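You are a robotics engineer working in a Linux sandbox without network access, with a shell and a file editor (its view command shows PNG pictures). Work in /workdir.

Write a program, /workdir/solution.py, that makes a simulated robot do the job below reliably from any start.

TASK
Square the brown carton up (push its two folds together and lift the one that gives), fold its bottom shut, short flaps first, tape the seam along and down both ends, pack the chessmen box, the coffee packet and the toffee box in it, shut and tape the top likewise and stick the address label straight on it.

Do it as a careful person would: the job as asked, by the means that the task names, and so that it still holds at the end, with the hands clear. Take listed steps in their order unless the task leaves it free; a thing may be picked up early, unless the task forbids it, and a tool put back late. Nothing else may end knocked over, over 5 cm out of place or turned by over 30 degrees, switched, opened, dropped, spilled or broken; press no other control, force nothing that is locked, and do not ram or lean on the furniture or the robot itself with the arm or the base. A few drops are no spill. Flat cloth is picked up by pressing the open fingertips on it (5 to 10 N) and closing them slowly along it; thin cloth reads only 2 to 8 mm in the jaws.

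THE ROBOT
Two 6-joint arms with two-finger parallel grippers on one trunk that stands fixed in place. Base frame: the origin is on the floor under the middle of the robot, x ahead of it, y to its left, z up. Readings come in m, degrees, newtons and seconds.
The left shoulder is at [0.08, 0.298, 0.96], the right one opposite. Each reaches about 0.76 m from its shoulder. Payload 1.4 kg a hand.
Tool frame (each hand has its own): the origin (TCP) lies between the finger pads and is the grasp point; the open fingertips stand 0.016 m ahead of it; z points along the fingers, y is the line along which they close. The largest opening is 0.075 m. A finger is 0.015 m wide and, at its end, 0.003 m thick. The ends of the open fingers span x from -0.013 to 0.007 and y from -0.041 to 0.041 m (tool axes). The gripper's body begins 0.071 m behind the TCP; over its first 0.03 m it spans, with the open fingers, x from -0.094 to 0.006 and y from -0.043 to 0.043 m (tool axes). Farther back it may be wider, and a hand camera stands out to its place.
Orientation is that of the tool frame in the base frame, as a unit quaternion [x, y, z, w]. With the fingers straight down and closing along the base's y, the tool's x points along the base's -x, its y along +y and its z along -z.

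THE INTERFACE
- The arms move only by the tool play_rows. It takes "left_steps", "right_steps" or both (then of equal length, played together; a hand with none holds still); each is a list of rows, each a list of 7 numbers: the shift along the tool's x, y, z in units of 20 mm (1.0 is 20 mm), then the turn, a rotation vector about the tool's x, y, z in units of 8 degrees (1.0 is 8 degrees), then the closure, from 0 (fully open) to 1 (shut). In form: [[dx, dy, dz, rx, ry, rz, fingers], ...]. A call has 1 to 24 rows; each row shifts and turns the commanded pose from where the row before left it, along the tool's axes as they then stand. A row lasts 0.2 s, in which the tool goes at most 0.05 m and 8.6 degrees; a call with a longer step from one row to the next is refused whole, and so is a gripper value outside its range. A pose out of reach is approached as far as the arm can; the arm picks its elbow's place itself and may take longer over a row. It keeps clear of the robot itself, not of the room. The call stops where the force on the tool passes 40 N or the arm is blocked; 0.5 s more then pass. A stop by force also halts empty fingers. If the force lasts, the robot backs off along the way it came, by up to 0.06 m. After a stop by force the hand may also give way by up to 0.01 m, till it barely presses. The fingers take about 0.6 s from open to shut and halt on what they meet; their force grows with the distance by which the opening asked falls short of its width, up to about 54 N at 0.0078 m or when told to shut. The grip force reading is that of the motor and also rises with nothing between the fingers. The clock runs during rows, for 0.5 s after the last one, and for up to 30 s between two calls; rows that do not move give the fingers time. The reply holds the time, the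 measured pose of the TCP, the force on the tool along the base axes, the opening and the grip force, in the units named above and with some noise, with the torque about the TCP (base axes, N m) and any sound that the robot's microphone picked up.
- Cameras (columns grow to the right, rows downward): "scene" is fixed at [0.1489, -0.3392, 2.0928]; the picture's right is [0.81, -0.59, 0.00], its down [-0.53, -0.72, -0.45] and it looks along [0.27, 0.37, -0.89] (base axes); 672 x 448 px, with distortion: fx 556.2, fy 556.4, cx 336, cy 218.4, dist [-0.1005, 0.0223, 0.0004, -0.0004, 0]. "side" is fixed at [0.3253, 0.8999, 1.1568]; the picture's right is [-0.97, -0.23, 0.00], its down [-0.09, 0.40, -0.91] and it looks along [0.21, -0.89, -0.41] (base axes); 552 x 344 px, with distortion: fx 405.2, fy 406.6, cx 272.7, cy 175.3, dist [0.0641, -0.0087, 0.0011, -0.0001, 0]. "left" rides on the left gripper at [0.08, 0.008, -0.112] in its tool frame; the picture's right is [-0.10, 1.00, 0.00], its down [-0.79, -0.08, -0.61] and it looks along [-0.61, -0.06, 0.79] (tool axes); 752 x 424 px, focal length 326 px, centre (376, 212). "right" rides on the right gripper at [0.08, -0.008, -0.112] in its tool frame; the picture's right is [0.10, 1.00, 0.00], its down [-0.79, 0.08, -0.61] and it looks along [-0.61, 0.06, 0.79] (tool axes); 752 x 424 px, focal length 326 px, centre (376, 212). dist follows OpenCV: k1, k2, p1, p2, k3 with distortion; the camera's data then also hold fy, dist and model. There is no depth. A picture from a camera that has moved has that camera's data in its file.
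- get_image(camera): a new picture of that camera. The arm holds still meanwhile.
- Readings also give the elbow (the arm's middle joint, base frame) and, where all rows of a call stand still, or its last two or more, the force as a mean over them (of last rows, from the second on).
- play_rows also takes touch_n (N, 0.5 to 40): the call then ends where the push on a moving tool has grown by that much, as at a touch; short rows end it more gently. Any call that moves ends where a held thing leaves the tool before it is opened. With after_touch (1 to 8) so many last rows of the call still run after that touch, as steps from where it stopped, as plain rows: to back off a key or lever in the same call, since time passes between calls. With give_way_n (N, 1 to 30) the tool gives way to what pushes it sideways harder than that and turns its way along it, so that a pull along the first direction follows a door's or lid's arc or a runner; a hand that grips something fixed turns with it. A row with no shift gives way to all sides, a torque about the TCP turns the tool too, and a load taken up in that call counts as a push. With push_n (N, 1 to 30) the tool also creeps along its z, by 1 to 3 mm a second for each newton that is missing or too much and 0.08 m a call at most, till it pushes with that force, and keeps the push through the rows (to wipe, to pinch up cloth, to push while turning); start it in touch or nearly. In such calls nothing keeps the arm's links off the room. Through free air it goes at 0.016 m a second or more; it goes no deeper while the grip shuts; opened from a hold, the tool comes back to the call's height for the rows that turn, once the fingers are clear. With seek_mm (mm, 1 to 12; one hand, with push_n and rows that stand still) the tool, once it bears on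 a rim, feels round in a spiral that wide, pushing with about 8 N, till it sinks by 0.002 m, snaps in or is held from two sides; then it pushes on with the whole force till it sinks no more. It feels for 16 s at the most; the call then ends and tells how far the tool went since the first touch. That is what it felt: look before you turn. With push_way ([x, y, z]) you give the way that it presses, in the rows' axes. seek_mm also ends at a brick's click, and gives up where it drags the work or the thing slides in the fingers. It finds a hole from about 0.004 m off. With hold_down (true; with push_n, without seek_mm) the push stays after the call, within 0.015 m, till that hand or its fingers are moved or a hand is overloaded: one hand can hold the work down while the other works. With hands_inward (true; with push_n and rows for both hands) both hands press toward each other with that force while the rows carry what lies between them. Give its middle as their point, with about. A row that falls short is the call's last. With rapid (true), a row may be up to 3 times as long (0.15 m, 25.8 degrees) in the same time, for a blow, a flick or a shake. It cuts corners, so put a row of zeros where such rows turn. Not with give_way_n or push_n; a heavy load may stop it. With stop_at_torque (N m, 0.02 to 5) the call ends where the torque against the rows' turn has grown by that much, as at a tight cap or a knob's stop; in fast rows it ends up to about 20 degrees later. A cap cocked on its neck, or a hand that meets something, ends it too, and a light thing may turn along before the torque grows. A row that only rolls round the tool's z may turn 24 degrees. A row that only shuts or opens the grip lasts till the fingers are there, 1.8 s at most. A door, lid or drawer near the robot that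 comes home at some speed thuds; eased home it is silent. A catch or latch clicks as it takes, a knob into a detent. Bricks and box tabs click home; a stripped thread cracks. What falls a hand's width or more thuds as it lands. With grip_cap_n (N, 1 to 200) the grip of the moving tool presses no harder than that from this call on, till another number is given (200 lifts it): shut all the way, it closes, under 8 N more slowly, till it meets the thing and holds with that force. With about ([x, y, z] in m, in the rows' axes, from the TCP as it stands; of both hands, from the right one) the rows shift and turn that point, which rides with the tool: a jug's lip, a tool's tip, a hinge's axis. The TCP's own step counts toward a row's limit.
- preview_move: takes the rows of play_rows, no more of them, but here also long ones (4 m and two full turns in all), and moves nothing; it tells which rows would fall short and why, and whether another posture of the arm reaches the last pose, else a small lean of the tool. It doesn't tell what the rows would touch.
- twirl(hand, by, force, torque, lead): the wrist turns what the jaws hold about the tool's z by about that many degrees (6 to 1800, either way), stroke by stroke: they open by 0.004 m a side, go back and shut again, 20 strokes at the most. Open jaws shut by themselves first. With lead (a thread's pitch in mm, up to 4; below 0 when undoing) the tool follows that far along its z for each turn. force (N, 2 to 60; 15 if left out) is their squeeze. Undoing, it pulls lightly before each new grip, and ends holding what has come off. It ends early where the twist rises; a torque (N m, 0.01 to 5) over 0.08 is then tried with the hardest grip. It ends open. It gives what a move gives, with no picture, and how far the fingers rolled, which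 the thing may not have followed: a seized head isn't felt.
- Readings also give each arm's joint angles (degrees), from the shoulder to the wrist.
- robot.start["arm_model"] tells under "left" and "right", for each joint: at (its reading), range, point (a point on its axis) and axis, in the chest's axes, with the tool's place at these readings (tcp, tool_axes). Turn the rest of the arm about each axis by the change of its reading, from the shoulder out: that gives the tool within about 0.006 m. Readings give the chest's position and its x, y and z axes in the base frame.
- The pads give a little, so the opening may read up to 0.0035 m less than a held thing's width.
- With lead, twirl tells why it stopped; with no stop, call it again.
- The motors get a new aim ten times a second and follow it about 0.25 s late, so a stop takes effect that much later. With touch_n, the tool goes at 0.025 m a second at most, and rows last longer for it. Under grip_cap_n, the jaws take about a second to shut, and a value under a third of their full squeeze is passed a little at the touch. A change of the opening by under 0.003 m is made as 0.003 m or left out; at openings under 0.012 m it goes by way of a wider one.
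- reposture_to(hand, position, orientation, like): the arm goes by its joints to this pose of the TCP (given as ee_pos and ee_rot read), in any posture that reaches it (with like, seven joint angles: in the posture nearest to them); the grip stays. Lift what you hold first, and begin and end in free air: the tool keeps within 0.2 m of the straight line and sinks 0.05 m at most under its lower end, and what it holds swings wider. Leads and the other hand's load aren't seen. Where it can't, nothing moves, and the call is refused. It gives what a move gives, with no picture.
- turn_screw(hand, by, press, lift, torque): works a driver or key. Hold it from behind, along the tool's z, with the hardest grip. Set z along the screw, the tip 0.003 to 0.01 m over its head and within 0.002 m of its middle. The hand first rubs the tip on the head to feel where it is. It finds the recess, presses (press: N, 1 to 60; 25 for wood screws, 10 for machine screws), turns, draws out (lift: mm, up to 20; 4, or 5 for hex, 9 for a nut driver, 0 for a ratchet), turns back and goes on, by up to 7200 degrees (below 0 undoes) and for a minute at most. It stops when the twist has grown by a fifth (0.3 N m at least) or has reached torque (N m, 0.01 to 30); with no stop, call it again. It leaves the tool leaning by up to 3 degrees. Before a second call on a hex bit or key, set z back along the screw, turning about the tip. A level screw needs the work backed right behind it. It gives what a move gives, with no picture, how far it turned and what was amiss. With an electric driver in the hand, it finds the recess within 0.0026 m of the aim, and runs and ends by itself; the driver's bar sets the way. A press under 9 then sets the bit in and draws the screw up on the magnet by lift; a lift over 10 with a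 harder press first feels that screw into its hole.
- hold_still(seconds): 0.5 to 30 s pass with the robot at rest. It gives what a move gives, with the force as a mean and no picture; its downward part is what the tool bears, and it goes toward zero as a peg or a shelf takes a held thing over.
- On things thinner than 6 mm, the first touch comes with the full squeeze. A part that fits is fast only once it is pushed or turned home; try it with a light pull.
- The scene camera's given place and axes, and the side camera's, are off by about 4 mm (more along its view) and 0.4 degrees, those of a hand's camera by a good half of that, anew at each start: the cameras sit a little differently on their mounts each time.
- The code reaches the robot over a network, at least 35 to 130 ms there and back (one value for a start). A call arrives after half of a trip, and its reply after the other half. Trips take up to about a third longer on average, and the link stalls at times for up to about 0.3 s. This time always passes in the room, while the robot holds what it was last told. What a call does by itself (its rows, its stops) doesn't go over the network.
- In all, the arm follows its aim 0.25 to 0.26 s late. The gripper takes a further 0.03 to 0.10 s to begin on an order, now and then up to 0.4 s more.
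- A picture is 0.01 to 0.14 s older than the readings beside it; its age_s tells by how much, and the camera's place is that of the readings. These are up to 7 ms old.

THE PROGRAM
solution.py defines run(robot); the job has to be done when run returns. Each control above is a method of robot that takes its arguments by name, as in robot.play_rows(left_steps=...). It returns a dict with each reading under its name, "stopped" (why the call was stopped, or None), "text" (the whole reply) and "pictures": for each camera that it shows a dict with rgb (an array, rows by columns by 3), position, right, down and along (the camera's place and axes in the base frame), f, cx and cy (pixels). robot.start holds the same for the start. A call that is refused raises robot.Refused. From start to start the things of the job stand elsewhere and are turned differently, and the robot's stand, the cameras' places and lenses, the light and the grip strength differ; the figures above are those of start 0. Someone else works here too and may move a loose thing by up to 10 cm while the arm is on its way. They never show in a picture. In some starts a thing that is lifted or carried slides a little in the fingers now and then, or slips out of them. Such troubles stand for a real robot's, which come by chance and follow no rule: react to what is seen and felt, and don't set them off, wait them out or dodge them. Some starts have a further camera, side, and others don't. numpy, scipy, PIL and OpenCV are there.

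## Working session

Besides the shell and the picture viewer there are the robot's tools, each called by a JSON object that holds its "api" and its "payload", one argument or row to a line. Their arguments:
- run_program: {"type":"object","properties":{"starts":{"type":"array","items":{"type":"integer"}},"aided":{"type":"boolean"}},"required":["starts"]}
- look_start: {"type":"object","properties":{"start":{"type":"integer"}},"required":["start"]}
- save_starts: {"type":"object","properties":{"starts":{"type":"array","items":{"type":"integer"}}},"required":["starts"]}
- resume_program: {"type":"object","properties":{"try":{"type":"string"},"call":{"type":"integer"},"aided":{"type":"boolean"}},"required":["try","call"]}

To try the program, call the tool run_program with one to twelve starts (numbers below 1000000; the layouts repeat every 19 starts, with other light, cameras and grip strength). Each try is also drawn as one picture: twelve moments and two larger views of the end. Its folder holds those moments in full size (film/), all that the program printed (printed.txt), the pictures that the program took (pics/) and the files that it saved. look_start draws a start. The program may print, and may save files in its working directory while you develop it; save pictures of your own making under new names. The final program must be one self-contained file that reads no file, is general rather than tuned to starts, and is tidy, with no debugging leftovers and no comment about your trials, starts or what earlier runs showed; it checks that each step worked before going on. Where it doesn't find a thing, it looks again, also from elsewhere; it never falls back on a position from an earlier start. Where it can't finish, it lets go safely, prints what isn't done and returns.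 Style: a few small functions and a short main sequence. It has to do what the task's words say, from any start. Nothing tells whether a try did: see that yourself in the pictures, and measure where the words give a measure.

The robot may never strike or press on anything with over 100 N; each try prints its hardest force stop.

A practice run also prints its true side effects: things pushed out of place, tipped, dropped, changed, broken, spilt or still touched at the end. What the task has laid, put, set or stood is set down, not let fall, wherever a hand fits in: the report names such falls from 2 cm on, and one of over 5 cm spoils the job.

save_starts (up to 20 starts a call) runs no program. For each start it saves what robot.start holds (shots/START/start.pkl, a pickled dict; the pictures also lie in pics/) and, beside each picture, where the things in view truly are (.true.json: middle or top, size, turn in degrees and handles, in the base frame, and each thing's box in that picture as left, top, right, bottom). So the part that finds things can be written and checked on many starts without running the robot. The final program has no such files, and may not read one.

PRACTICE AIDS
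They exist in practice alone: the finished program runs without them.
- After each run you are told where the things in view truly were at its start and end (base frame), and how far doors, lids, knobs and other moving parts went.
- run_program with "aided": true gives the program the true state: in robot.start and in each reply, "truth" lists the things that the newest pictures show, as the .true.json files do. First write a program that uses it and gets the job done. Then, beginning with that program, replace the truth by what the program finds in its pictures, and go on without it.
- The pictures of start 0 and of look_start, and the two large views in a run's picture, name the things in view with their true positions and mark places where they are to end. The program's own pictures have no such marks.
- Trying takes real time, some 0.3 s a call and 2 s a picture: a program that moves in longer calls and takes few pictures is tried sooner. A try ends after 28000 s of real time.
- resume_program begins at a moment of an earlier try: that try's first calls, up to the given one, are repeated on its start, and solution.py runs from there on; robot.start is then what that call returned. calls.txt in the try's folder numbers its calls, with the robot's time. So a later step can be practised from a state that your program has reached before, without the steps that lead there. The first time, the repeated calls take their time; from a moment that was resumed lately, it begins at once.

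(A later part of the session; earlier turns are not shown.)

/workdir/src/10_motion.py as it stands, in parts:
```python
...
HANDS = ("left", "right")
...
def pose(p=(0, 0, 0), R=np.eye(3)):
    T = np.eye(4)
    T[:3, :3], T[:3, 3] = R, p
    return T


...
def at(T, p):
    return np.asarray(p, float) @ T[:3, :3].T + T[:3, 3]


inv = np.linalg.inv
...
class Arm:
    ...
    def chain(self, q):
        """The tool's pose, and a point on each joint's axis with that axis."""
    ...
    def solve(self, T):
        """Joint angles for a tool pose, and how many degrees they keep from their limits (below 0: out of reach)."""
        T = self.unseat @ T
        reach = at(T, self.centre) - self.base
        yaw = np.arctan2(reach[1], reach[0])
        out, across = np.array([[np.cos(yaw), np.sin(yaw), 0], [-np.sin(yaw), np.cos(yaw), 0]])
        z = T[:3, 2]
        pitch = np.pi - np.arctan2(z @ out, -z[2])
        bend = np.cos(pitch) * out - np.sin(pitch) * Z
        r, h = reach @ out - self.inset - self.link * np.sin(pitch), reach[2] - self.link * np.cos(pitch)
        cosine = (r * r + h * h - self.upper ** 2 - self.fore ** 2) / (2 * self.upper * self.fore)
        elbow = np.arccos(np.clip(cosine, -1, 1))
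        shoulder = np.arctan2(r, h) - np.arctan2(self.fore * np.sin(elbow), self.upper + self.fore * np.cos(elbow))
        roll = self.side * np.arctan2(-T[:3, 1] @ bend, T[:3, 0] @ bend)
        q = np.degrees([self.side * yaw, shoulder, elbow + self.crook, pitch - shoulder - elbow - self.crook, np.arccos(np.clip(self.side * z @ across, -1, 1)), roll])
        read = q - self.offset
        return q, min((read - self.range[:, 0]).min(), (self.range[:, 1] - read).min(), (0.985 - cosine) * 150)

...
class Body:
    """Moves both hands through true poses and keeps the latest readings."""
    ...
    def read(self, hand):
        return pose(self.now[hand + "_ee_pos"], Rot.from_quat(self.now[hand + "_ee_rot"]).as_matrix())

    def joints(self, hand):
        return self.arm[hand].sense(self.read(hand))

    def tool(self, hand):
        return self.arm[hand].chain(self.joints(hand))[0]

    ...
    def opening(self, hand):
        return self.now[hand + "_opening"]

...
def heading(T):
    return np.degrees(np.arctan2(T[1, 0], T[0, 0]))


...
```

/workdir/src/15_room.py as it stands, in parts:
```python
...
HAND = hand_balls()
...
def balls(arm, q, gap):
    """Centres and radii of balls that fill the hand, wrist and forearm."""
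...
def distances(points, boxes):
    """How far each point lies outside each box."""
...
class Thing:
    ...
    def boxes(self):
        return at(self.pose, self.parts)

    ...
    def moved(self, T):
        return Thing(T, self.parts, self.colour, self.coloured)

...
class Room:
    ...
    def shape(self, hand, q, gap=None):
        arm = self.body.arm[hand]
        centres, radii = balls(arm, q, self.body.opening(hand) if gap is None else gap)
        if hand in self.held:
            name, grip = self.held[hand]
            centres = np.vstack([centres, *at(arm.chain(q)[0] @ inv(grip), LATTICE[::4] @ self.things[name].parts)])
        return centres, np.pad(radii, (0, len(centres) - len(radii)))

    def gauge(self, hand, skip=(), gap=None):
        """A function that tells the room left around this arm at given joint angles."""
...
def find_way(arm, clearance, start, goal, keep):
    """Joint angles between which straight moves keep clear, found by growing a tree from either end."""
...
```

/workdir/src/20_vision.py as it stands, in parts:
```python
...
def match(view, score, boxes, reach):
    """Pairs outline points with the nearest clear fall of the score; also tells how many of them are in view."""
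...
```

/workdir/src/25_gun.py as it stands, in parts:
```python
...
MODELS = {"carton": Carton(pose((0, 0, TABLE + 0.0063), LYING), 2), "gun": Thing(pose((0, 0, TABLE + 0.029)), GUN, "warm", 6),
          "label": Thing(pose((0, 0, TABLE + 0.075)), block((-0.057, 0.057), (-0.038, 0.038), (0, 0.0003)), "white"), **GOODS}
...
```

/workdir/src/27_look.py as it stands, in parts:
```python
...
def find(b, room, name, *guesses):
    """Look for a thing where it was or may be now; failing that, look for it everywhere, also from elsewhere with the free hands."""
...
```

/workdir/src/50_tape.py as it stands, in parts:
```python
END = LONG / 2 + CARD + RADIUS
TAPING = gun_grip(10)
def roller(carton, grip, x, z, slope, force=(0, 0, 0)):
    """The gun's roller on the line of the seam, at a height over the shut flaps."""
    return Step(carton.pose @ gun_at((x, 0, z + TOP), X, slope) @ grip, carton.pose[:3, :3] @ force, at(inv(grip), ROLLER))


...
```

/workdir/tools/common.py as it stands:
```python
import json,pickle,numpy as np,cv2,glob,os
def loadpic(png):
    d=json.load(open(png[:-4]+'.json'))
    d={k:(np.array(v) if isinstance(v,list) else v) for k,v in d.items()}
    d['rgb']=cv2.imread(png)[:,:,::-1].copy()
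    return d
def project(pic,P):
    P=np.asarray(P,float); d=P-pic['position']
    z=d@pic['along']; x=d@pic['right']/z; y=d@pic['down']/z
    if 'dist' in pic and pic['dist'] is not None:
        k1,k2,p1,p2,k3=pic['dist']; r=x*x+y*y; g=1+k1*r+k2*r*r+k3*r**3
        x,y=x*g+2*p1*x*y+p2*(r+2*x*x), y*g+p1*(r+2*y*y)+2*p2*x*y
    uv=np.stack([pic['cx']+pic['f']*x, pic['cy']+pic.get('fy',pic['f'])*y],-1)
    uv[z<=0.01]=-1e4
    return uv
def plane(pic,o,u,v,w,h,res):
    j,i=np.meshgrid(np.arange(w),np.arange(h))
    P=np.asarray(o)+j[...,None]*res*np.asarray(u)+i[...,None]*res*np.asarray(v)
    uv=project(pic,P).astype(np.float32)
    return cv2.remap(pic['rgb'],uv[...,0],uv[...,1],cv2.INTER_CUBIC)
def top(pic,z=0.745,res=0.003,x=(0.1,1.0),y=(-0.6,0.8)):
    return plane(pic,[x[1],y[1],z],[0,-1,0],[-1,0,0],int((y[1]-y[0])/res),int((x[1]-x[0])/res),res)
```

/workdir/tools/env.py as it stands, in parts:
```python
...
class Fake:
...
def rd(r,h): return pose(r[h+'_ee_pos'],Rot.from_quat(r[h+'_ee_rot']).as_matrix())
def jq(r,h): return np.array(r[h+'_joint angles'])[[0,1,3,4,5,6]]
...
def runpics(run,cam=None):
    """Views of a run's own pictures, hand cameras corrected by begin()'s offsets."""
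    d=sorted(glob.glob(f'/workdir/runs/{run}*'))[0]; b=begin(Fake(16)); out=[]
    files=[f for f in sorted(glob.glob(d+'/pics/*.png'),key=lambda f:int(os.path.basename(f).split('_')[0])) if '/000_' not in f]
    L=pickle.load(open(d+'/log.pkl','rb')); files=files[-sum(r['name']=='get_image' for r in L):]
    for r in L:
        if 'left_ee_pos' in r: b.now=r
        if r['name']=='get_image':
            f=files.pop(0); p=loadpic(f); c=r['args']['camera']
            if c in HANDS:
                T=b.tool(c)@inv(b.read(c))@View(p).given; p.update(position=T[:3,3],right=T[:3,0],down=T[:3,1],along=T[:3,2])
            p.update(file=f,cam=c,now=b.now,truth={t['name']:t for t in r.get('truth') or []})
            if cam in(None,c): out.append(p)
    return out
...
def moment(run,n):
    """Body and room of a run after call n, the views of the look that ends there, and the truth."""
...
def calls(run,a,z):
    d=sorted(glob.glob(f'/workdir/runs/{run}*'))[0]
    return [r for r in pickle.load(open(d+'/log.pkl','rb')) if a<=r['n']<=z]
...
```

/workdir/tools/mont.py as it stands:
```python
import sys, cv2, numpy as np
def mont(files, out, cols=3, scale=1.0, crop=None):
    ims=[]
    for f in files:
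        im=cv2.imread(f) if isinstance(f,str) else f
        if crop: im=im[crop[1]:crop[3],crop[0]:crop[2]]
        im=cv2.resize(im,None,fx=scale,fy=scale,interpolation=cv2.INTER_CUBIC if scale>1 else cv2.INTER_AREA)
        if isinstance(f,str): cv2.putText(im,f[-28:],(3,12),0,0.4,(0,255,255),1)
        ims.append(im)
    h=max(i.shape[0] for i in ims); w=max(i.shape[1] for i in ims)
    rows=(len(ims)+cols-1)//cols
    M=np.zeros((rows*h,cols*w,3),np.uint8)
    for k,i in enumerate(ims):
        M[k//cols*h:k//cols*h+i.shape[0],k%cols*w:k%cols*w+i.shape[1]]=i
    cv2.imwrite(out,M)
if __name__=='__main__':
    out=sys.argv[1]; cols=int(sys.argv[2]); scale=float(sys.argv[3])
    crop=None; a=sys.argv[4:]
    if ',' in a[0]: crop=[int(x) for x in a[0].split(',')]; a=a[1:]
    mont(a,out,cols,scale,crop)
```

```bash
cd /workdir && cat > /tmp/a.py <<'E'
exec(open('/workdir/tools/env.py').read())
for run,a,z in (('085_start93',236,244),('085_start88',633,636),('085_start66',0,0)):
    for r in calls(run,a,z):
        if 'left_ee_pos' in r: print(run,r['n'],r['name'],np.round(r['left_ee_pos'],3),jq(r,'left'),np.round(r['left_elbow'],2),'|',np.round(r['right_ee_pos'],3),jq(r,'right'),np.round(r['right_elbow'],2))
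E
python3 /tmp/a.py
```

```text
085_start93 237 play_rows [0.423 0.634 0.77 ] [-51.1  57.3  70.6  50.2  79.3 100.7] [0.21 0.49 1.1 ] | [0.433 0.168 0.929] [ 42.6  50.7  56.   33.5  46.3 -45.9] [ 0.22 -0.15  1.13]
085_start93 238 play_rows [0.423 0.633 0.769] [-51.1  57.3  71.   49.9  79.3 100.7] [0.21 0.49 1.1 ] | [0.433 0.168 0.929] [ 42.6  50.7  56.   33.5  46.2 -45.9] [ 0.22 -0.15  1.13]
085_start93 239 play_rows [0.422 0.633 0.794] [-51.1  54.7  69.7  53.9  79.5 101. ] [0.21 0.48 1.11] | [0.433 0.168 0.929] [ 42.6  50.7  56.   33.5  46.2 -45.9] [ 0.22 -0.15  1.13]
085_start93 240 play_rows [0.298 0.189 1.394] [-13.2 -27.9  90.6  -1.5  28.1  51.3] [-0.04  0.28  1.19] | [0.433 0.168 0.929] [ 42.6  50.7  56.   33.5  46.2 -45.9] [ 0.22 -0.15  1.13]
085_start93 241 play_rows [0.31  0.015 1.078] [ 50.1 -26.8 137.5 -10.1  95.6   8.1] [-0.    0.38  1.2 ] | [0.433 0.168 0.929] [ 42.6  50.7  56.   33.5  46.2 -45.9] [ 0.22 -0.15  1.13]
085_start93 243 play_rows [0.331 0.035 1.056] [ 44.2 -25.9 141.7 -14.6  91.4   7.2] [-0.01  0.37  1.2 ] | [0.433 0.168 0.929] [ 42.6  50.7  56.   33.5  46.2 -45.9] [ 0.22 -0.15  1.13]
085_start93 244 play_rows [0.331 0.035 1.056] [ 44.2 -25.9 141.4 -14.3  91.4   7.2] [-0.01  0.37  1.2 ] | [0.433 0.168 0.929] [ 42.6  50.7  56.   33.5  46.2 -45.9] [ 0.22 -0.15  1.13]
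085_start88 633 play_rows [0.444 0.644 0.772] [-48.9  59.4  65.5  50.1  83.  101. ] [0.22 0.49 1.1 ] | [0.425 0.13  0.853] [ 39.9  49.9  73.5  21.8  44.9 -45.7] [ 0.23 -0.16  1.13]
085_start88 634 play_rows [0.444 0.644 0.794] [-48.9  57.8  63.1  54.5  83.1 100.8] [0.22 0.48 1.1 ] | [0.425 0.13  0.853] [ 39.9  49.9  73.6  21.8  44.9 -45.7] [ 0.23 -0.16  1.13]
085_start88 635 play_rows [0.417 0.097 1.195] [14.1  3.  72.3 50.6 55.9 27. ] [0.09 0.29 1.22] | [0.425 0.13  0.853] [ 39.9  49.9  73.6  21.8  44.8 -45.7] [ 0.23 -0.16  1.13]
085_start88 636 play_rows [ 0.212 -0.035  1.107] [ 68.5 -31.2 136.4  -8.1  99.7  13.1] [0.02 0.41 1.19] | [0.426 0.13  0.853] [ 39.8  49.9  73.5  21.7  44.7 -45.8] [ 0.23 -0.16  1.13]
```

```bash
cd /workdir && cat > /tmp/a.py <<'E'
exec(open('/workdir/tools/env.py').read())
b=Body(Fake(0))
def part(i): return 'body' if i<20 else 'motor' if i<23 else 'cam' if i<28 else 'fing' if i<len(HAND) else ['j5','j45','w0','f1','f2','f3','f4','f5','elbow'][i-len(HAND)]
def near(r):
    S={}
    for h in HANDS:
        a=b.arm[h]; C,R=balls(a,jq(r,h),r[h+'_opening']); S[h]=(at(a.unseat,C),R)
    D=cdist(S['left'][0],S['right'][0])-S['left'][1][:,None]-S['right'][1]
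    i,j=np.unravel_index(D.argmin(),D.shape); return D.min(),part(i)+str(i),part(j)+str(j)
out=[]
for d in sorted(glob.glob('/workdir/runs/0[678]*')):
    try: L=pickle.load(open(d+'/log.pkl','rb'))
    except Exception: continue
    seen=False; best={}
    for r in L:
        if 'left_ee_pos' not in r or r['name']!='play_rows': continue
        why=next((str(v) for k,v in r.items() if 'out of reach' in k),'')
        if 'other arm' in why:
            if not seen: print(d[-14:],r['n'],'STOP',[k[:5] for k in r if 'out of reach' in k],near(r),why[-35:])
            seen=True
        elif d[-14:].find('08')>=0 and not seen:
            n=near(r)
            if n[0]<0.04: 
                k=(re.sub(r'\d+$','',n[1]),re.sub(r'\d+$','',n[2])); best[k]=min(best.get(k,(9,)),(round(n[0]*1000),r['n']))
    if '085' in d: print('    ',d[-8:],best)
E
python3 /tmp/a.py
```

```text
ns/084_start93 242 STOP ['left '] (np.float64(0.06561821426605557), 'fing28', 'f591') ; short by 0.036 m and 1.0 degrees)
     _start66 {('cam', 'body'): (9,), ('body', 'body'): (9,), ('fing', 'body'): (9,), ('fing', 'fing'): (9,), ('fing', 'f'): (9,), ('body', 'fing'): (9,)}
     _start68 {('cam', 'body'): (9,), ('body', 'body'): (9,), ('fing', 'body'): (9,), ('fing', 'f'): (9,), ('fing', 'w'): (9,)}
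     _start71 {('fing', 'fing'): (9,), ('body', 'fing'): (9,), ('cam', 'body'): (9,), ('fing', 'body'): (9,), ('fing', 'f'): (9,), ('body', 'body'): (9,), ('fing', 'w'): (9,), ('j', 'fing'): (9,)}
     _start76 {('cam', 'body'): (9,), ('body', 'body'): (9,), ('fing', 'body'): (9,), ('fing', 'f'): (9,)}
     _start80 {('fing', 'fing'): (9,), ('cam', 'body'): (9,), ('body', 'body'): (9,), ('fing', 'body'): (9,), ('body', 'fing'): (9,), ('j', 'fing'): (6, 619)}
     _start81 {('cam', 'body'): (9,)}
     _start83 {('cam', 'body'): (9,), ('body', 'body'): (9,), ('fing', 'body'): (9,), ('fing', 'fing'): (9,), ('fing', 'f'): (9,), ('fing', 'w'): (9,), ('body', 'fing'): (9,), ('j', 'fing'): (9,)}
     _start84 {('body', 'fing'): (9,), ('fing', 'fing'): (9,), ('fing', 'body'): (9,), ('cam', 'body'): (9,), ('body', 'body'): (9,), ('fing', 'f'): (9,), ('fing', 'w'): (9,)}
     _start86 {('cam', 'body'): (9,), ('body', 'body'): (9,), ('fing', 'body'): (9,), ('fing', 'fing'): (9,), ('j', 'fing'): (9,), ('body', 'fing'): (9,)}
ns/085_start88 636 STOP ['left '] (np.float64(0.05189479515199106), 'fing31', 'f490') ; short by 0.008 m and 1.0 degrees)
     _start88 {('body', 'body'): (9,), ('fing', 'fing'): (9,), ('fing', 'body'): (9,), ('cam', 'body'): (9,), ('fing', 'f'): (9,), ('fing', 'w'): (9,)}
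     _start89 {('fing', 'fing'): (9,), ('body', 'fing'): (9,), ('cam', 'body'): (9,), ('fing', 'body'): (9,), ('fing', 'f'): (9,), ('fing', 'w'): (9,), ('body', 'body'): (9,)}
ns/085_start93 244 STOP ['left '] (np.float64(0.03647353005985796), 'fing38', 'f187') ; short by 0.004 m and 0.0 degrees)
     _start93 {('body', 'fing'): (9,), ('body', 'body'): (9,), ('cam', 'body'): (9,), ('fing', 'motor'): (9,), ('fing', 'fing'): (9,), ('fing', 'body'): (9,), ('fing', 'f'): (9,)}
```

```bash
cd /workdir && cat > /tmp/a.py <<'E'
exec(open('/workdir/tools/env.py').read())
b=Body(Fake(0))
def near(r):
    a=b.arm['right']; q=jq(r,'right'); P=at(a.unseat,a.chain(q)[1])
    G=MODELS['gun'].moved(rd(r,'left')@inv(TAPING)).boxes()
    out=[]
    for nm,A,B in (('up',P[1],P[2]),('fore',P[2],P[3])):
        D=distances(np.linspace(A,B,41),G); i,j=np.unravel_index(D.argmin(),D.shape); out.append((round(D.min()*1000),nm,int(i),int(j)))
    return out
for d in sorted(glob.glob('/workdir/runs/08[45]*')):
    try: L=pickle.load(open(d+'/log.pkl','rb'))
    except Exception: continue
    seen=False; best=[]
    for r in L:
        if 'left_ee_pos' not in r or r['name']!='play_rows': continue
        why=next((str(v) for k,v in r.items() if 'out of reach' in k),'')
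        if 'other arm' in why:
            if not seen: print(d[-11:],r['n'],'STOP',near(r),why[-35:],jq(r,'left'))
            seen=True
        elif not seen and 0.02<r['left_opening']<0.024 and r['right_ee_pos'][1]>-0.1 and r['left_ee_pos'][1]<0.3:
            best.append((min(near(r)),r['n']))
    print('    ',d[-11:],sorted(best)[:3])
E
python3 /tmp/a.py
```

```text
     084_start66 [((63, 'fore', 23, 2), 289), ((70, 'fore', 28, 3), 290), ((71, 'fore', 28, 2), 291)]
     084_start68 [((40, 'fore', 20, 2), 413), ((41, 'fore', 20, 2), 329), ((41, 'fore', 20, 2), 497)]
     084_start71 [((66, 'fore', 28, 0), 264), ((66, 'fore', 32, 0), 266), ((68, 'fore', 32, 0), 267)]
     084_start76 [((54, 'fore', 21, 3), 239), ((59, 'fore', 28, 3), 240), ((61, 'fore', 28, 2), 241)]
     084_start80 [((70, 'fore', 26, 1), 273), ((74, 'fore', 30, 2), 274), ((75, 'fore', 32, 2), 275)]
     084_start81 [((73, 'fore', 28, 2), 290), ((77, 'fore', 33, 2), 291), ((78, 'fore', 34, 2), 292)]
     084_start83 [((53, 'fore', 32, 0), 280), ((55, 'fore', 31, 0), 281), ((55, 'fore', 34, 1), 283)]
     084_start84 [((57, 'fore', 24, 2), 241), ((62, 'fore', 28, 2), 242), ((64, 'fore', 29, 2), 243)]
     084_start86 [((72, 'fore', 27, 2), 262), ((74, 'fore', 31, 2), 263), ((74, 'fore', 34, 2), 264)]
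     084_start88 [((53, 'fore', 25, 2), 250), ((54, 'fore', 28, 2), 251), ((57, 'fore', 30, 2), 252)]
     084_start89 [((57, 'fore', 26, 2), 293), ((62, 'fore', 30, 2), 294), ((63, 'fore', 33, 2), 295)]
084_start93 242 STOP [(73, 'up', 37, 4), (74, 'fore', 0, 3)] ; short by 0.036 m and 1.0 degrees) [ 78.2 -23.4 106.9  22.2 123.   18.3]
     084_start93 [((99, 'fore', 40, 5), 241)]
     085_start66 [((61, 'fore', 24, 2), 275), ((66, 'fore', 27, 2), 618), ((66, 'fore', 28, 2), 277)]
     085_start68 [((50, 'fore', 20, 3), 298), ((55, 'fore', 27, 2), 299), ((56, 'fore', 27, 2), 300)]
     085_start71 [((68, 'fore', 33, 0), 648), ((70, 'fore', 32, 0), 266), ((71, 'fore', 33, 0), 649)]
     085_start76 [((58, 'fore', 21, 2), 238), ((64, 'fore', 27, 2), 240), ((64, 'fore', 27, 3), 239)]
     085_start80 [((72, 'fore', 26, 2), 273), ((76, 'fore', 30, 2), 274), ((78, 'fore', 32, 2), 275)]
     085_start81 [((74, 'fore', 26, 1), 276), ((79, 'fore', 31, 2), 277), ((79, 'fore', 33, 1), 278)]
     085_start83 [((50, 'fore', 32, 0), 653), ((53, 'fore', 27, 0), 651), ((53, 'fore', 31, 0), 654)]
     085_start84 [((51, 'fore', 23, 2), 241), ((55, 'fore', 26, 2), 595), ((57, 'fore', 32, 2), 596)]
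     085_start86 [((71, 'fore', 27, 1), 706), ((71, 'fore', 34, 1), 708), ((71, 'fore', 34, 2), 707)]
085_start88 636 STOP [(95, 'up', 34, 2), (88, 'fore', 9, 1)] ; short by 0.008 m and 1.0 degrees) [ 68.5 -31.2 136.4  -8.1  99.7  13.1]
     085_start88 [((56, 'fore', 24, 2), 249), ((56, 'fore', 28, 2), 250), ((59, 'fore', 29, 2), 251)]
     085_start89 [((54, 'fore', 27, 2), 350), ((58, 'fore', 31, 2), 351), ((60, 'fore', 33, 2), 352)]
085_start93 244 STOP [(171, 'up', 40, 3), (51, 'fore', 32, 0)] ; short by 0.004 m and 0.0 degrees) [ 44.2 -25.9 141.4 -14.3  91.4   7.2]
     085_start93 [((51, 'fore', 27, 0), 241), ((51, 'fore', 32, 0), 243), ((152, 'fore', 37, 6), 240)]
```

```bash
cd /workdir && cat > /tmp/a.py <<'E'
exec(open('/workdir/tools/env.py').read())
b=Body(Fake(0)); print(b.arm['left'].range.T)
def segs(r,h):
    a=b.arm[h]; P=at(a.unseat,a.chain(jq(r,h))[1]); T=rd(r,h)
    S=dict(base=(P[0]-0.08*Z,P[1]),up=(P[1],P[2]),fore=(P[2],P[3]),link=(P[3],P[4]),hand=(P[4],at(T,(-0.044,0,-0.07))),tcp=(T[:3,3],T[:3,3]),cam=(at(T,(0.08,0,-0.112)),)*2)
    return {k:np.linspace(*v,15) for k,v in S.items()}
best={}; stops=[]
for d in sorted(glob.glob('/workdir/runs/0*')):
    try: L=pickle.load(open(d+'/log.pkl','rb'))
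    except Exception: continue
    seen=False
    for r in L:
        if 'left_ee_pos' not in r or r['name']!='play_rows' or seen: continue
        why=next((str(v) for k,v in r.items() if 'out of reach' in k),'')
        if 'other arm' not in why and ('/08' not in d or np.linalg.norm(np.subtract(r['left_ee_pos'],r['right_ee_pos']))>0.4): continue
        A,B=segs(r,'left'),segs(r,'right'); D={(i,j):round(cdist(A[i],B[j]).min()*1000) for i in A for j in B}
        if 'other arm' in why: stops.append((d[-14:],r.get('n'),D,why[-32:])); seen=True
        else:
            for k,v in D.items(): best.setdefault(k,[]).append((v,d[-11:],r['n']))
for d,n,D,w in stops:
    print(d,n,w,[(k,v,[x[0] for x in sorted(best[k])[:3]]) for k,v in sorted(D.items(),key=lambda kv:kv[1])[:4]])
print(sorted(best['tcp','fore'])[:30:2])
E
python3 /tmp/a.py
```

```text
[[-148.  -88.    2.  -88.    2. -118.]
 [ 173.  118.  175.   88.  178.  118.]]
ns/035_start16 10 hort by 0.004 m and 0.0 degrees) [(('link', 'hand'), 133, [142, 143, 143]), (('hand', 'hand'), 133, [105, 105, 106]), (('link', 'link'), 134, [180, 181, 182]), (('hand', 'link'), 137, [116, 117, 117])]
ns/039_start16 39 hort by 0.005 m and 4.0 degrees) [(('tcp', 'tcp'), 69, [49, 51, 56]), (('hand', 'hand'), 77, [105, 105, 106]), (('hand', 'tcp'), 78, [83, 84, 86]), (('link', 'hand'), 100, [142, 143, 143])]
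ns/084_start93 242 hort by 0.036 m and 1.0 degrees) [(('tcp', 'fore'), 119, [71, 72, 74]), (('tcp', 'up'), 136, [144, 145, 148]), (('hand', 'fore'), 200, [120, 122, 124]), (('hand', 'up'), 211, [136, 136, 149])]
ns/085_start88 636 hort by 0.008 m and 1.0 degrees) [(('tcp', 'fore'), 106, [71, 72, 74]), (('tcp', 'up'), 126, [144, 145, 148]), (('hand', 'fore'), 177, [120, 122, 124]), (('hand', 'up'), 190, [136, 136, 149])]
ns/085_start93 244 hort by 0.004 m and 0.0 degrees) [(('tcp', 'fore'), 88, [71, 72, 74]), (('tcp', 'link'), 98, [75, 75, 76]), (('tcp', 'hand'), 116, [90, 93, 94]), (('hand', 'fore'), 124, [120, 122, 124])]
[(71, '085_start83', 655), (74, '081_start64', 589), (74, '085_start83', 256), (75, '081_start72', 291), (75, '081_start75', 569), (75, '084_start68', 412), (76, '081_start58', 574), (76, '084_start68', 328), (76, '085_start83', 656), (77, '081_start64', 590), (77, '085_start83', 657), (78, '081_start75', 235), (78, '084_start68', 493), (79, '081_start75', 238), (79, '084_start68', 367)]
```

```bash
cd /workdir && cat > /tmp/a.py <<'E'
exec(open('/workdir/tools/env.py').read())
for run,n in (('085_start88',636),('085_start93',244)):
    r=calls(run,n,n)[0]; G=rd(r,'left')@inv(TAPING)
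    print(at(G,[(0.093,0.017,0),(0,0,0)]).round(3),[ (t['centre'],t['handles']) for t in r['truth'] if 'gun' in t['name']])
    print(r.keys())
E
python3 /tmp/a.py; ls runs/085_start88 runs/085_start88/film; tail -3 runs/085_start88/calls.txt | cut -c1-300
```

```text
[[ 0.19  -0.048  1.071]
 [ 0.217 -0.025  1.158]] [([0.194, -0.046, 1.046], [[0.224, -0.028, 1.135]])]
dict_keys(['n', 'name', 'args', 'stopped', 'time', 'left_ee_pos', 'left_ee_rot', 'left_ft_force', 'left_torque', 'left_opening', 'left_gripper_force', 'left_joint angles', 'left_elbow', 'left hand out of reach, approached as far as the arm can', 'right_ee_pos', 'right_ee_rot', 'right_ft_force', 'right_torque', 'right_opening', 'right_gripper_force', 'right_joint angles', 'right_elbow', "left joints allow a turn about the tool's z of", 'the right forearm leant on something, up to 12 N', 'chest position', 'chest axes', 'truth'])
[[0.314 0.021 1.018]
 [0.334 0.041 1.108]] [([0.311, 0.019, 1.017], [[0.329, 0.038, 1.108]])]
dict_keys(['n', 'name', 'args', 'stopped', 'time', 'left_ee_pos', 'left_ee_rot', 'left_ft_force', 'left_torque', 'left_opening', 'left_gripper_force', 'left_joint angles', 'left_elbow', 'left hand out of reach, approached as far as the arm can', 'right_ee_pos', 'right_ee_rot', 'right_ft_force', 'right_torque', 'right_opening', 'right_gripper_force', 'right_joint angles', 'right_elbow', "left joints allow a turn about the tool's z of", 'chest position', 'chest axes', 'truth'])
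runs/085_start88:
calls.txt
film
film.png
log.pkl
pics
printed.txt
solution.py
state0.pkl
state1.pkl
state10.pkl
state11.pkl
state2.pkl
state3.pkl
state4.pkl
state5.pkl
state6.pkl
state7.pkl
state8.pkl
state9.pkl
states.pkl

runs/085_start88/film:
00_0s.png
01_139s.png
02_291s.png
03_491s.png
04_605s.png
05_667s.png
06_731s.png
07_795s.png
08_865s.png
09_925s.png
10_981s.png
11_1057s.png
643 1055.4 s play_rows
644 1056.2 s play_rows
645 1057.0 s play_rows
```

```bash
cd /workdir && cat > tools/keys.py <<'E'
import sys,glob,pickle,re,collections
known=re.compile(r'^(n|name|args|stopped|time|truth|heard|chest .*|(left|right)_.*|.*joints allow.*|.*out of reach.*)$')
for d in sorted(glob.glob(f'/workdir/runs/{sys.argv[1]}*')):
    try: L=pickle.load(open(d+'/log.pkl','rb'))
    except Exception: continue
    tags=[(int(m[2]),m[1]) for m in re.finditer(r'^ +([a-z 0-9]+?) #(\d+)',open(d+'/printed.txt').read(),re.M) if m[1]!='see']
    out=[f"#{r['n']}({next((t for n,t in tags if n>=r['n']),'')}-{next((n for n,t in tags if n>=r['n']),0)-r['n']}) "+k.replace('the ','').replace(' leant on something, up to','') for r in L for k in r if not known.match(k) and r['name']!='get_image' and 'mean' not in k]
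    print(d[-11:],'; '.join(out)[:700])
E
python3 tools/keys.py 085; python3 tools/keys.py 084
```

```text
085_start66 #439(pushed-0) left forearm 12 N; #440(gripped-7) left forearm 12 N; #475(pushed-0) left forearm 14 N; #476(gripped-7) left forearm 15 N
085_start68 #555(pushed-0) left forearm 12 N; #556(gripped-8) left forearm 12 N; #592(pushed-0) left forearm 13 N; #593(gripped-8) left forearm 13 N
085_start71 #431(pushed-0) left forearm 11 N; #432(gripped-8) left forearm 11 N; #468(pushed-0) left forearm 12 N; #469(gripped-8) left forearm 12 N; #505(pushed-0) left forearm 12 N; #506(gripped-8) left forearm 12 N
085_start76 #400(pushed-0) left forearm 15 N; #401(gripped-7) left forearm 14 N; #418(--418) stopped in row 1 (left hand)
085_start80 #435(pushed-0) left forearm 13 N; #436(gripped-7) left forearm 13 N
085_start81 #438(pushed-0) left forearm 17 N; #439(gripped-7) left forearm 17 N; #473(pushed-0) left forearm 15 N; #474(gripped-7) left forearm 15 N; #493(--493) stops so far; #493(--493) stopped in row 3 (left hand); #494(--494) stops so far; #495(--495) stops so far; #496(--496) stops so far; #497(--497) stops so far; #498(--498) stops so far; #498(--498) stopped in row 3 (left hand); #499(--499) stops so far; #500(--500) stops so far; #501(--501) stops so far; #502(--502) stops so far; #503(--503) stops so far; #503(--503) stopped in row 3 (left hand); #504(--504) stops so far; #505(--505) stops so far; #506(--506) stops so far; #507(--507) stops so far; #508(--508) stops so far; #508(--508) stopped 
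085_start83 #419(pushed-0) left forearm 17 N; #420(gripped-8) left forearm 17 N; #456(pushed-0) left forearm 18 N; #457(gripped-8) left forearm 18 N; #510(pushed-0) left forearm 18 N; #511(gripped-8) left forearm 18 N
085_start84 #403(pushed-0) left forearm 16 N; #404(gripped-7) left forearm 16 N; #438(pushed-0) left forearm 16 N; #439(gripped-7) left forearm 16 N
085_start86 #113(gripped-21) stopped in row 2 (left hand); #464(pushed-0) left forearm 14 N; #465(gripped-8) left forearm 14 N; #501(pushed-0) left forearm 15 N; #502(pushed-20) left forearm 15 N; #522(pushed-0) left forearm 15 N; #523(gripped-8) left forearm 14 N; #559(pushed-0) left forearm 15 N; #560(gripped-8) left forearm 15 N
085_start88 #424(pushed-0) left forearm 15 N; #425(pushed-20) left forearm 15 N; #445(pushed-0) left forearm 15 N; #446(gripped-8) left forearm 15 N; #482(pushed-0) left forearm 15 N; #483(gripped-8) left forearm 15 N; #636(--636) right forearm 12 N
085_start89 #107(put-4) stopped in row 2 (right hand); #293(gripped-22) stopped in row 5 (left hand); #529(pushed-0) left forearm 14 N; #530(gripped-8) left forearm 14 N; #566(pushed-0) left forearm 15 N; #567(gripped-8) left forearm 14 N; #604(pushed-0) left forearm 16 N; #605(gripped-8) left forearm 16 N
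085_start93 
084_start66 
084_start68 
084_start71 
084_start76 
084_start80 
084_start81 
084_start83 #151(on top-29) stops so far; #151(on top-29) stopped in row 9 (left hand); #152(on top-28) stops so far; #153(on top-27) stops so far; #154(on top-26) stops so far; #155(on top-25) stops so far; #156(on top-24) stops so far; #157(on top-23) stops so far; #158(on top-22) stops so far; #159(on top-21) stops so far; #164(on top-16) stops so far; #165(on top-15) stops so far; #170(on top-10) stops so far; #171(on top-9) stops so far; #172(on top-8) stops so far; #173(on top-7) stops so far; #174(on top-6) stops so far; #175(on top-5) stops so far; #176(on top-4) stops so far; #177(on top-3) stops so far; #178(on top-2) stops so far; #179(on top-1) stops so far; #180(on top-0) stops so far; #181
084_start84 
084_start86 
084_start88 
084_start89 #252(again-17) stopped in row 6 (left hand)
084_start93 #242(put-7) right forearm 10 N; #243(put-6) right forearm 10 N; #244(put-5) right forearm 9 N
```

```bash
cd /workdir && cat > /tmp/a.py <<'E'
exec(open('/workdir/tools/env.py').read())
ims=[]
for s in (88,93):
    im=cv2.imread(f'runs/085_start{s}/film.png'); print(im.shape); ims.append(im[int(im.shape[0]*0.6):])
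cv2.imwrite('v/a.png',np.vstack(ims))
E
python3 /tmp/a.py
```

```text
(1000, 1280, 3)
(1000, 1280, 3)
```

View /workdir/v/a.png

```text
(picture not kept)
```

```bash
cd /workdir && cat > /tmp/a.py <<'E'
exec(open('/workdir/tools/env.py').read())
def near(b,T):
    a=b.arm['right']; P=a.chain(b.joints('right'))[1]
    G=MODELS['gun'].moved(T@inv(TAPING)).boxes()
    out=[]
    for nm,A,B in (('up',P[1],P[2]),('fore',P[2],P[3])):
        D=distances(np.linspace(A,B,41),G); i,j=np.unravel_index(D.argmin(),D.shape); out.append((round(D.min()*1000),nm,int(i),int(j)))
    return out
for run in sorted(glob.glob('runs/085*')):
    t=open(run+'/printed.txt').read()
    for m in re.finditer(r'gun in hand.*\n +roller #(\d+)',t):
        n=int(m[1]); b,room,V,T=moment(run[5:],n); print(run[-2:],n,near(b,b.tool('left')),room.things['carton'].pose[:3,3].round(3),round(heading(room.things['carton'].pose)),b.joints('left').round(),round(room.gauge('left',('carton',))(b.joints('left'))*1000))
b,room,V,T=moment('085_start88',636); print(near(b,b.tool('left')))
b,room,V,T=moment('085_start88',634); c=room.things['carton']; a=b.arm['left']
g=room.gauge('left',(),0.022); way=find_way(a,g,b.goal['left'].T,roller(c,TAPING,-END-0.025,-0.02,84).T,0.02)
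for q0,q1 in zip(way,way[1:]):
    for q in np.linspace(q0,q1,6): print(q.round(),a.chain(q)[0][:3,3].round(3),round(g(q)*1000),near(b,a.chain(q)[0]))
    print()
E
python3 /tmp/a.py
```

```text
66 273 [(182, 'up', 39, 2), (71, 'fore', 30, 0)] [0.414 0.117 0.866] 48 [ 51. -25. 141. -14.  98.   8.] 38
66 616 [(198, 'up', 40, 0), (70, 'fore', 30, 0)] [0.408 0.119 0.794] 48 [ 51. -19. 155. -34.  99.   9.] 36
68 248 [(154, 'up', 40, 2), (64, 'fore', 30, 0)] [0.463 0.113 0.866] 43 [ 37. -13. 129. -10.  80.   4.] 30
68 296 [(130, 'up', 40, 2), (65, 'fore', 28, 0)] [0.465 0.111 0.866] 43 [ 37. -12. 133. -19.  81.   4.] 32
68 749 [(188, 'up', 40, 2), (70, 'fore', 29, 0)] [0.456 0.11  0.794] 43 [ 39.  -7. 146. -36.  82.   6.] 37
71 266 [(177, 'up', 40, 2), (75, 'fore', 30, 0)] [0.413 0.13  0.866] 45 [ 44. -24. 142. -16.  90.   6.] 41
71 648 [(207, 'up', 40, 0), (75, 'fore', 31, 0)] [0.413 0.129 0.794] 44 [ 43. -16. 154. -37.  88.   7.] 41
76 236 [(172, 'up', 40, 3), (64, 'fore', 30, 0)] [0.412 0.125 0.866] 49 [ 50. -25. 135.  -4.  98.   9.] 31
80 271 [(186, 'up', 40, 2), (73, 'fore', 31, 0)] [0.405 0.116 0.866] 45 [ 50. -26. 141. -12.  95.   7.] 39
80 577 [(201, 'up', 40, 0), (74, 'fore', 30, 0)] [0.401 0.118 0.794] 46 [ 51. -19. 155. -33.  97.   8.] 40
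81 274 [(181, 'up', 40, 2), (69, 'fore', 31, 0)] [0.411 0.131 0.866] 45 [ 45. -28. 143. -13.  90.   6.] 35
83 254 [(184, 'up', 39, 2), (66, 'fore', 31, 0)] [0.409 0.118 0.866] 48 [ 48. -21. 138. -14.  95.   7.] 33
83 653 [(195, 'up', 40, 0), (63, 'fore', 30, 0)] [0.401 0.115 0.794] 48 [ 49. -15. 150. -33.  97.   8.] 29
84 239 [(176, 'up', 40, 3), (68, 'fore', 29, 0)] [0.416 0.114 0.866] 48 [ 51. -24. 140. -14.  99.   7.] 36
84 593 [(187, 'up', 40, 0), (66, 'fore', 29, 0)] [0.411 0.113 0.794] 48 [ 53. -16. 154. -36. 101.   8.] 32
86 298 [(197, 'up', 40, 2), (75, 'fore', 33, 0)] [0.403 0.142 0.866] 43 [ 45. -33. 141.  -2.  87.   5.] 40
86 704 [(203, 'up', 40, 0), (74, 'fore', 31, 0)] [0.398 0.152 0.794] 45 [ 47. -29. 159. -27.  92.   6.] 39
88 247 [(184, 'up', 40, 3), (72, 'fore', 30, 0)] [0.406 0.114 0.866] 45 [ 51. -26. 141. -14.  97.   7.] 38
89 348 [(152, 'up', 40, 2), (68, 'fore', 29, 0)] [0.437 0.141 0.866] 45 [ 39. -23. 140. -15.  85.   5.] 34
89 747 [(203, 'up', 40, 3), (70, 'fore', 31, 0)] [0.423 0.157 0.794] 46 [ 39. -22. 153. -25.  85.   5.] 35
93 243 [(171, 'up', 40, 3), (67, 'fore', 30, 0)] [0.419 0.14  0.866] 47 [ 44. -26. 142. -15.  92.   6.] 32
[(109, 'up', 35, 2), (94, 'fore', 14, 0)]
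[-49.  59.  63.  56.  81. 101.] [0.448 0.636 0.791] 25 [(817, 'up', 40, 6), (586, 'fore', 40, 6)]
[-49.  55.  64.  58.  79. 100.] [0.453 0.629 0.825] 62 [(794, 'up', 40, 6), (563, 'fore', 40, 6)]
[-48.  50.  65.  61.  78.  99.] [0.456 0.62  0.859] 98 [(770, 'up', 40, 6), (539, 'fore', 40, 6)]
[-48.  46.  66.  63.  76.  98.] [0.457 0.609 0.893] 131 [(745, 'up', 40, 6), (515, 'fore', 40, 6)]
[-47.  41.  67.  65.  75.  97.] [0.457 0.597 0.925] 161 [(719, 'up', 40, 6), (492, 'fore', 40, 6)]
[-47.  37.  67.  67.  73.  96.] [0.455 0.583 0.957] 189 [(693, 'up', 40, 6), (469, 'fore', 40, 6)]

[-47.  37.  67.  67.  73.  96.] [0.455 0.583 0.957] 189 [(693, 'up', 40, 6), (469, 'fore', 40, 6)]
[-28.  27.  69.  62.  67.  74.] [0.519 0.422 1.038] 111 [(475, 'up', 40, 6), (251, 'fore', 40, 6)]
[-8. 16. 70. 58. 61. 53.] [0.507 0.255 1.111] 29 [(311, 'up', 40, 6), (101, 'fore', 40, 6)]
[11.  6. 72. 53. 54. 31.] [0.433 0.116 1.177] 59 [(216, 'up', 40, 5), (92, 'fore', 34, 6)]
[30. -4. 74. 49. 48.  9.] [0.316 0.023 1.237] 60 [(142, 'up', 40, 4), (97, 'fore', 27, 6)]
[ 49. -14.  75.  45.  42. -12.] [ 0.179 -0.011  1.295] 49 [(117, 'up', 40, 6), (91, 'fore', 12, 6)]

[ 49. -14.  75.  45.  42. -12.] [ 0.179 -0.011  1.295] 49 [(117, 'up', 40, 6), (91, 'fore', 12, 6)]
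[ 53. -18.  87.  35.  52.  -7.] [ 0.188 -0.025  1.261] 41 [(110, 'up', 40, 6), (83, 'fore', 12, 6)]
[ 57. -22.  99.  26.  63.  -2.] [ 0.193 -0.036  1.225] 37 [(106, 'up', 40, 3), (76, 'fore', 12, 6)]
[ 61. -25. 110.  17.  73.   4.] [ 0.196 -0.041  1.187] 31 [(100, 'up', 40, 5), (83, 'fore', 10, 3)]
[ 65. -29. 122.   8.  84.   9.] [ 0.196 -0.041  1.148] 29 [(99, 'up', 40, 1), (87, 'fore', 10, 5)]
[ 69. -32. 134.  -2.  94.  14.] [ 0.194 -0.033  1.109] 41 [(109, 'up', 37, 2), (101, 'fore', 8, 5)]

[ 69. -32. 134.  -2.  94.  14.] [ 0.194 -0.033  1.109] 41 [(109, 'up', 37, 2), (101, 'fore', 8, 5)]
[ 67. -30. 137.  -7.  97.  13.] [ 0.215 -0.034  1.089] 34 [(104, 'up', 32, 2), (90, 'fore', 14, 0)]
[ 66. -28. 140. -13.  99.  13.] [ 0.235 -0.032  1.069] 39 [(108, 'up', 32, 2), (80, 'fore', 17, 0)]
[ 64. -25. 144. -18. 101.  12.] [ 0.253 -0.027  1.049] 37 [(124, 'up', 32, 3), (73, 'fore', 20, 0)]
[ 62. -23. 147. -24. 103.  11.] [ 0.27  -0.019  1.029] 34 [(144, 'up', 40, 0), (69, 'fore', 21, 0)]
[ 60. -20. 150. -29. 106.  10.] [ 0.286 -0.007  1.01 ] 25 [(161, 'up', 40, 0), (67, 'fore', 24, 0)]
```

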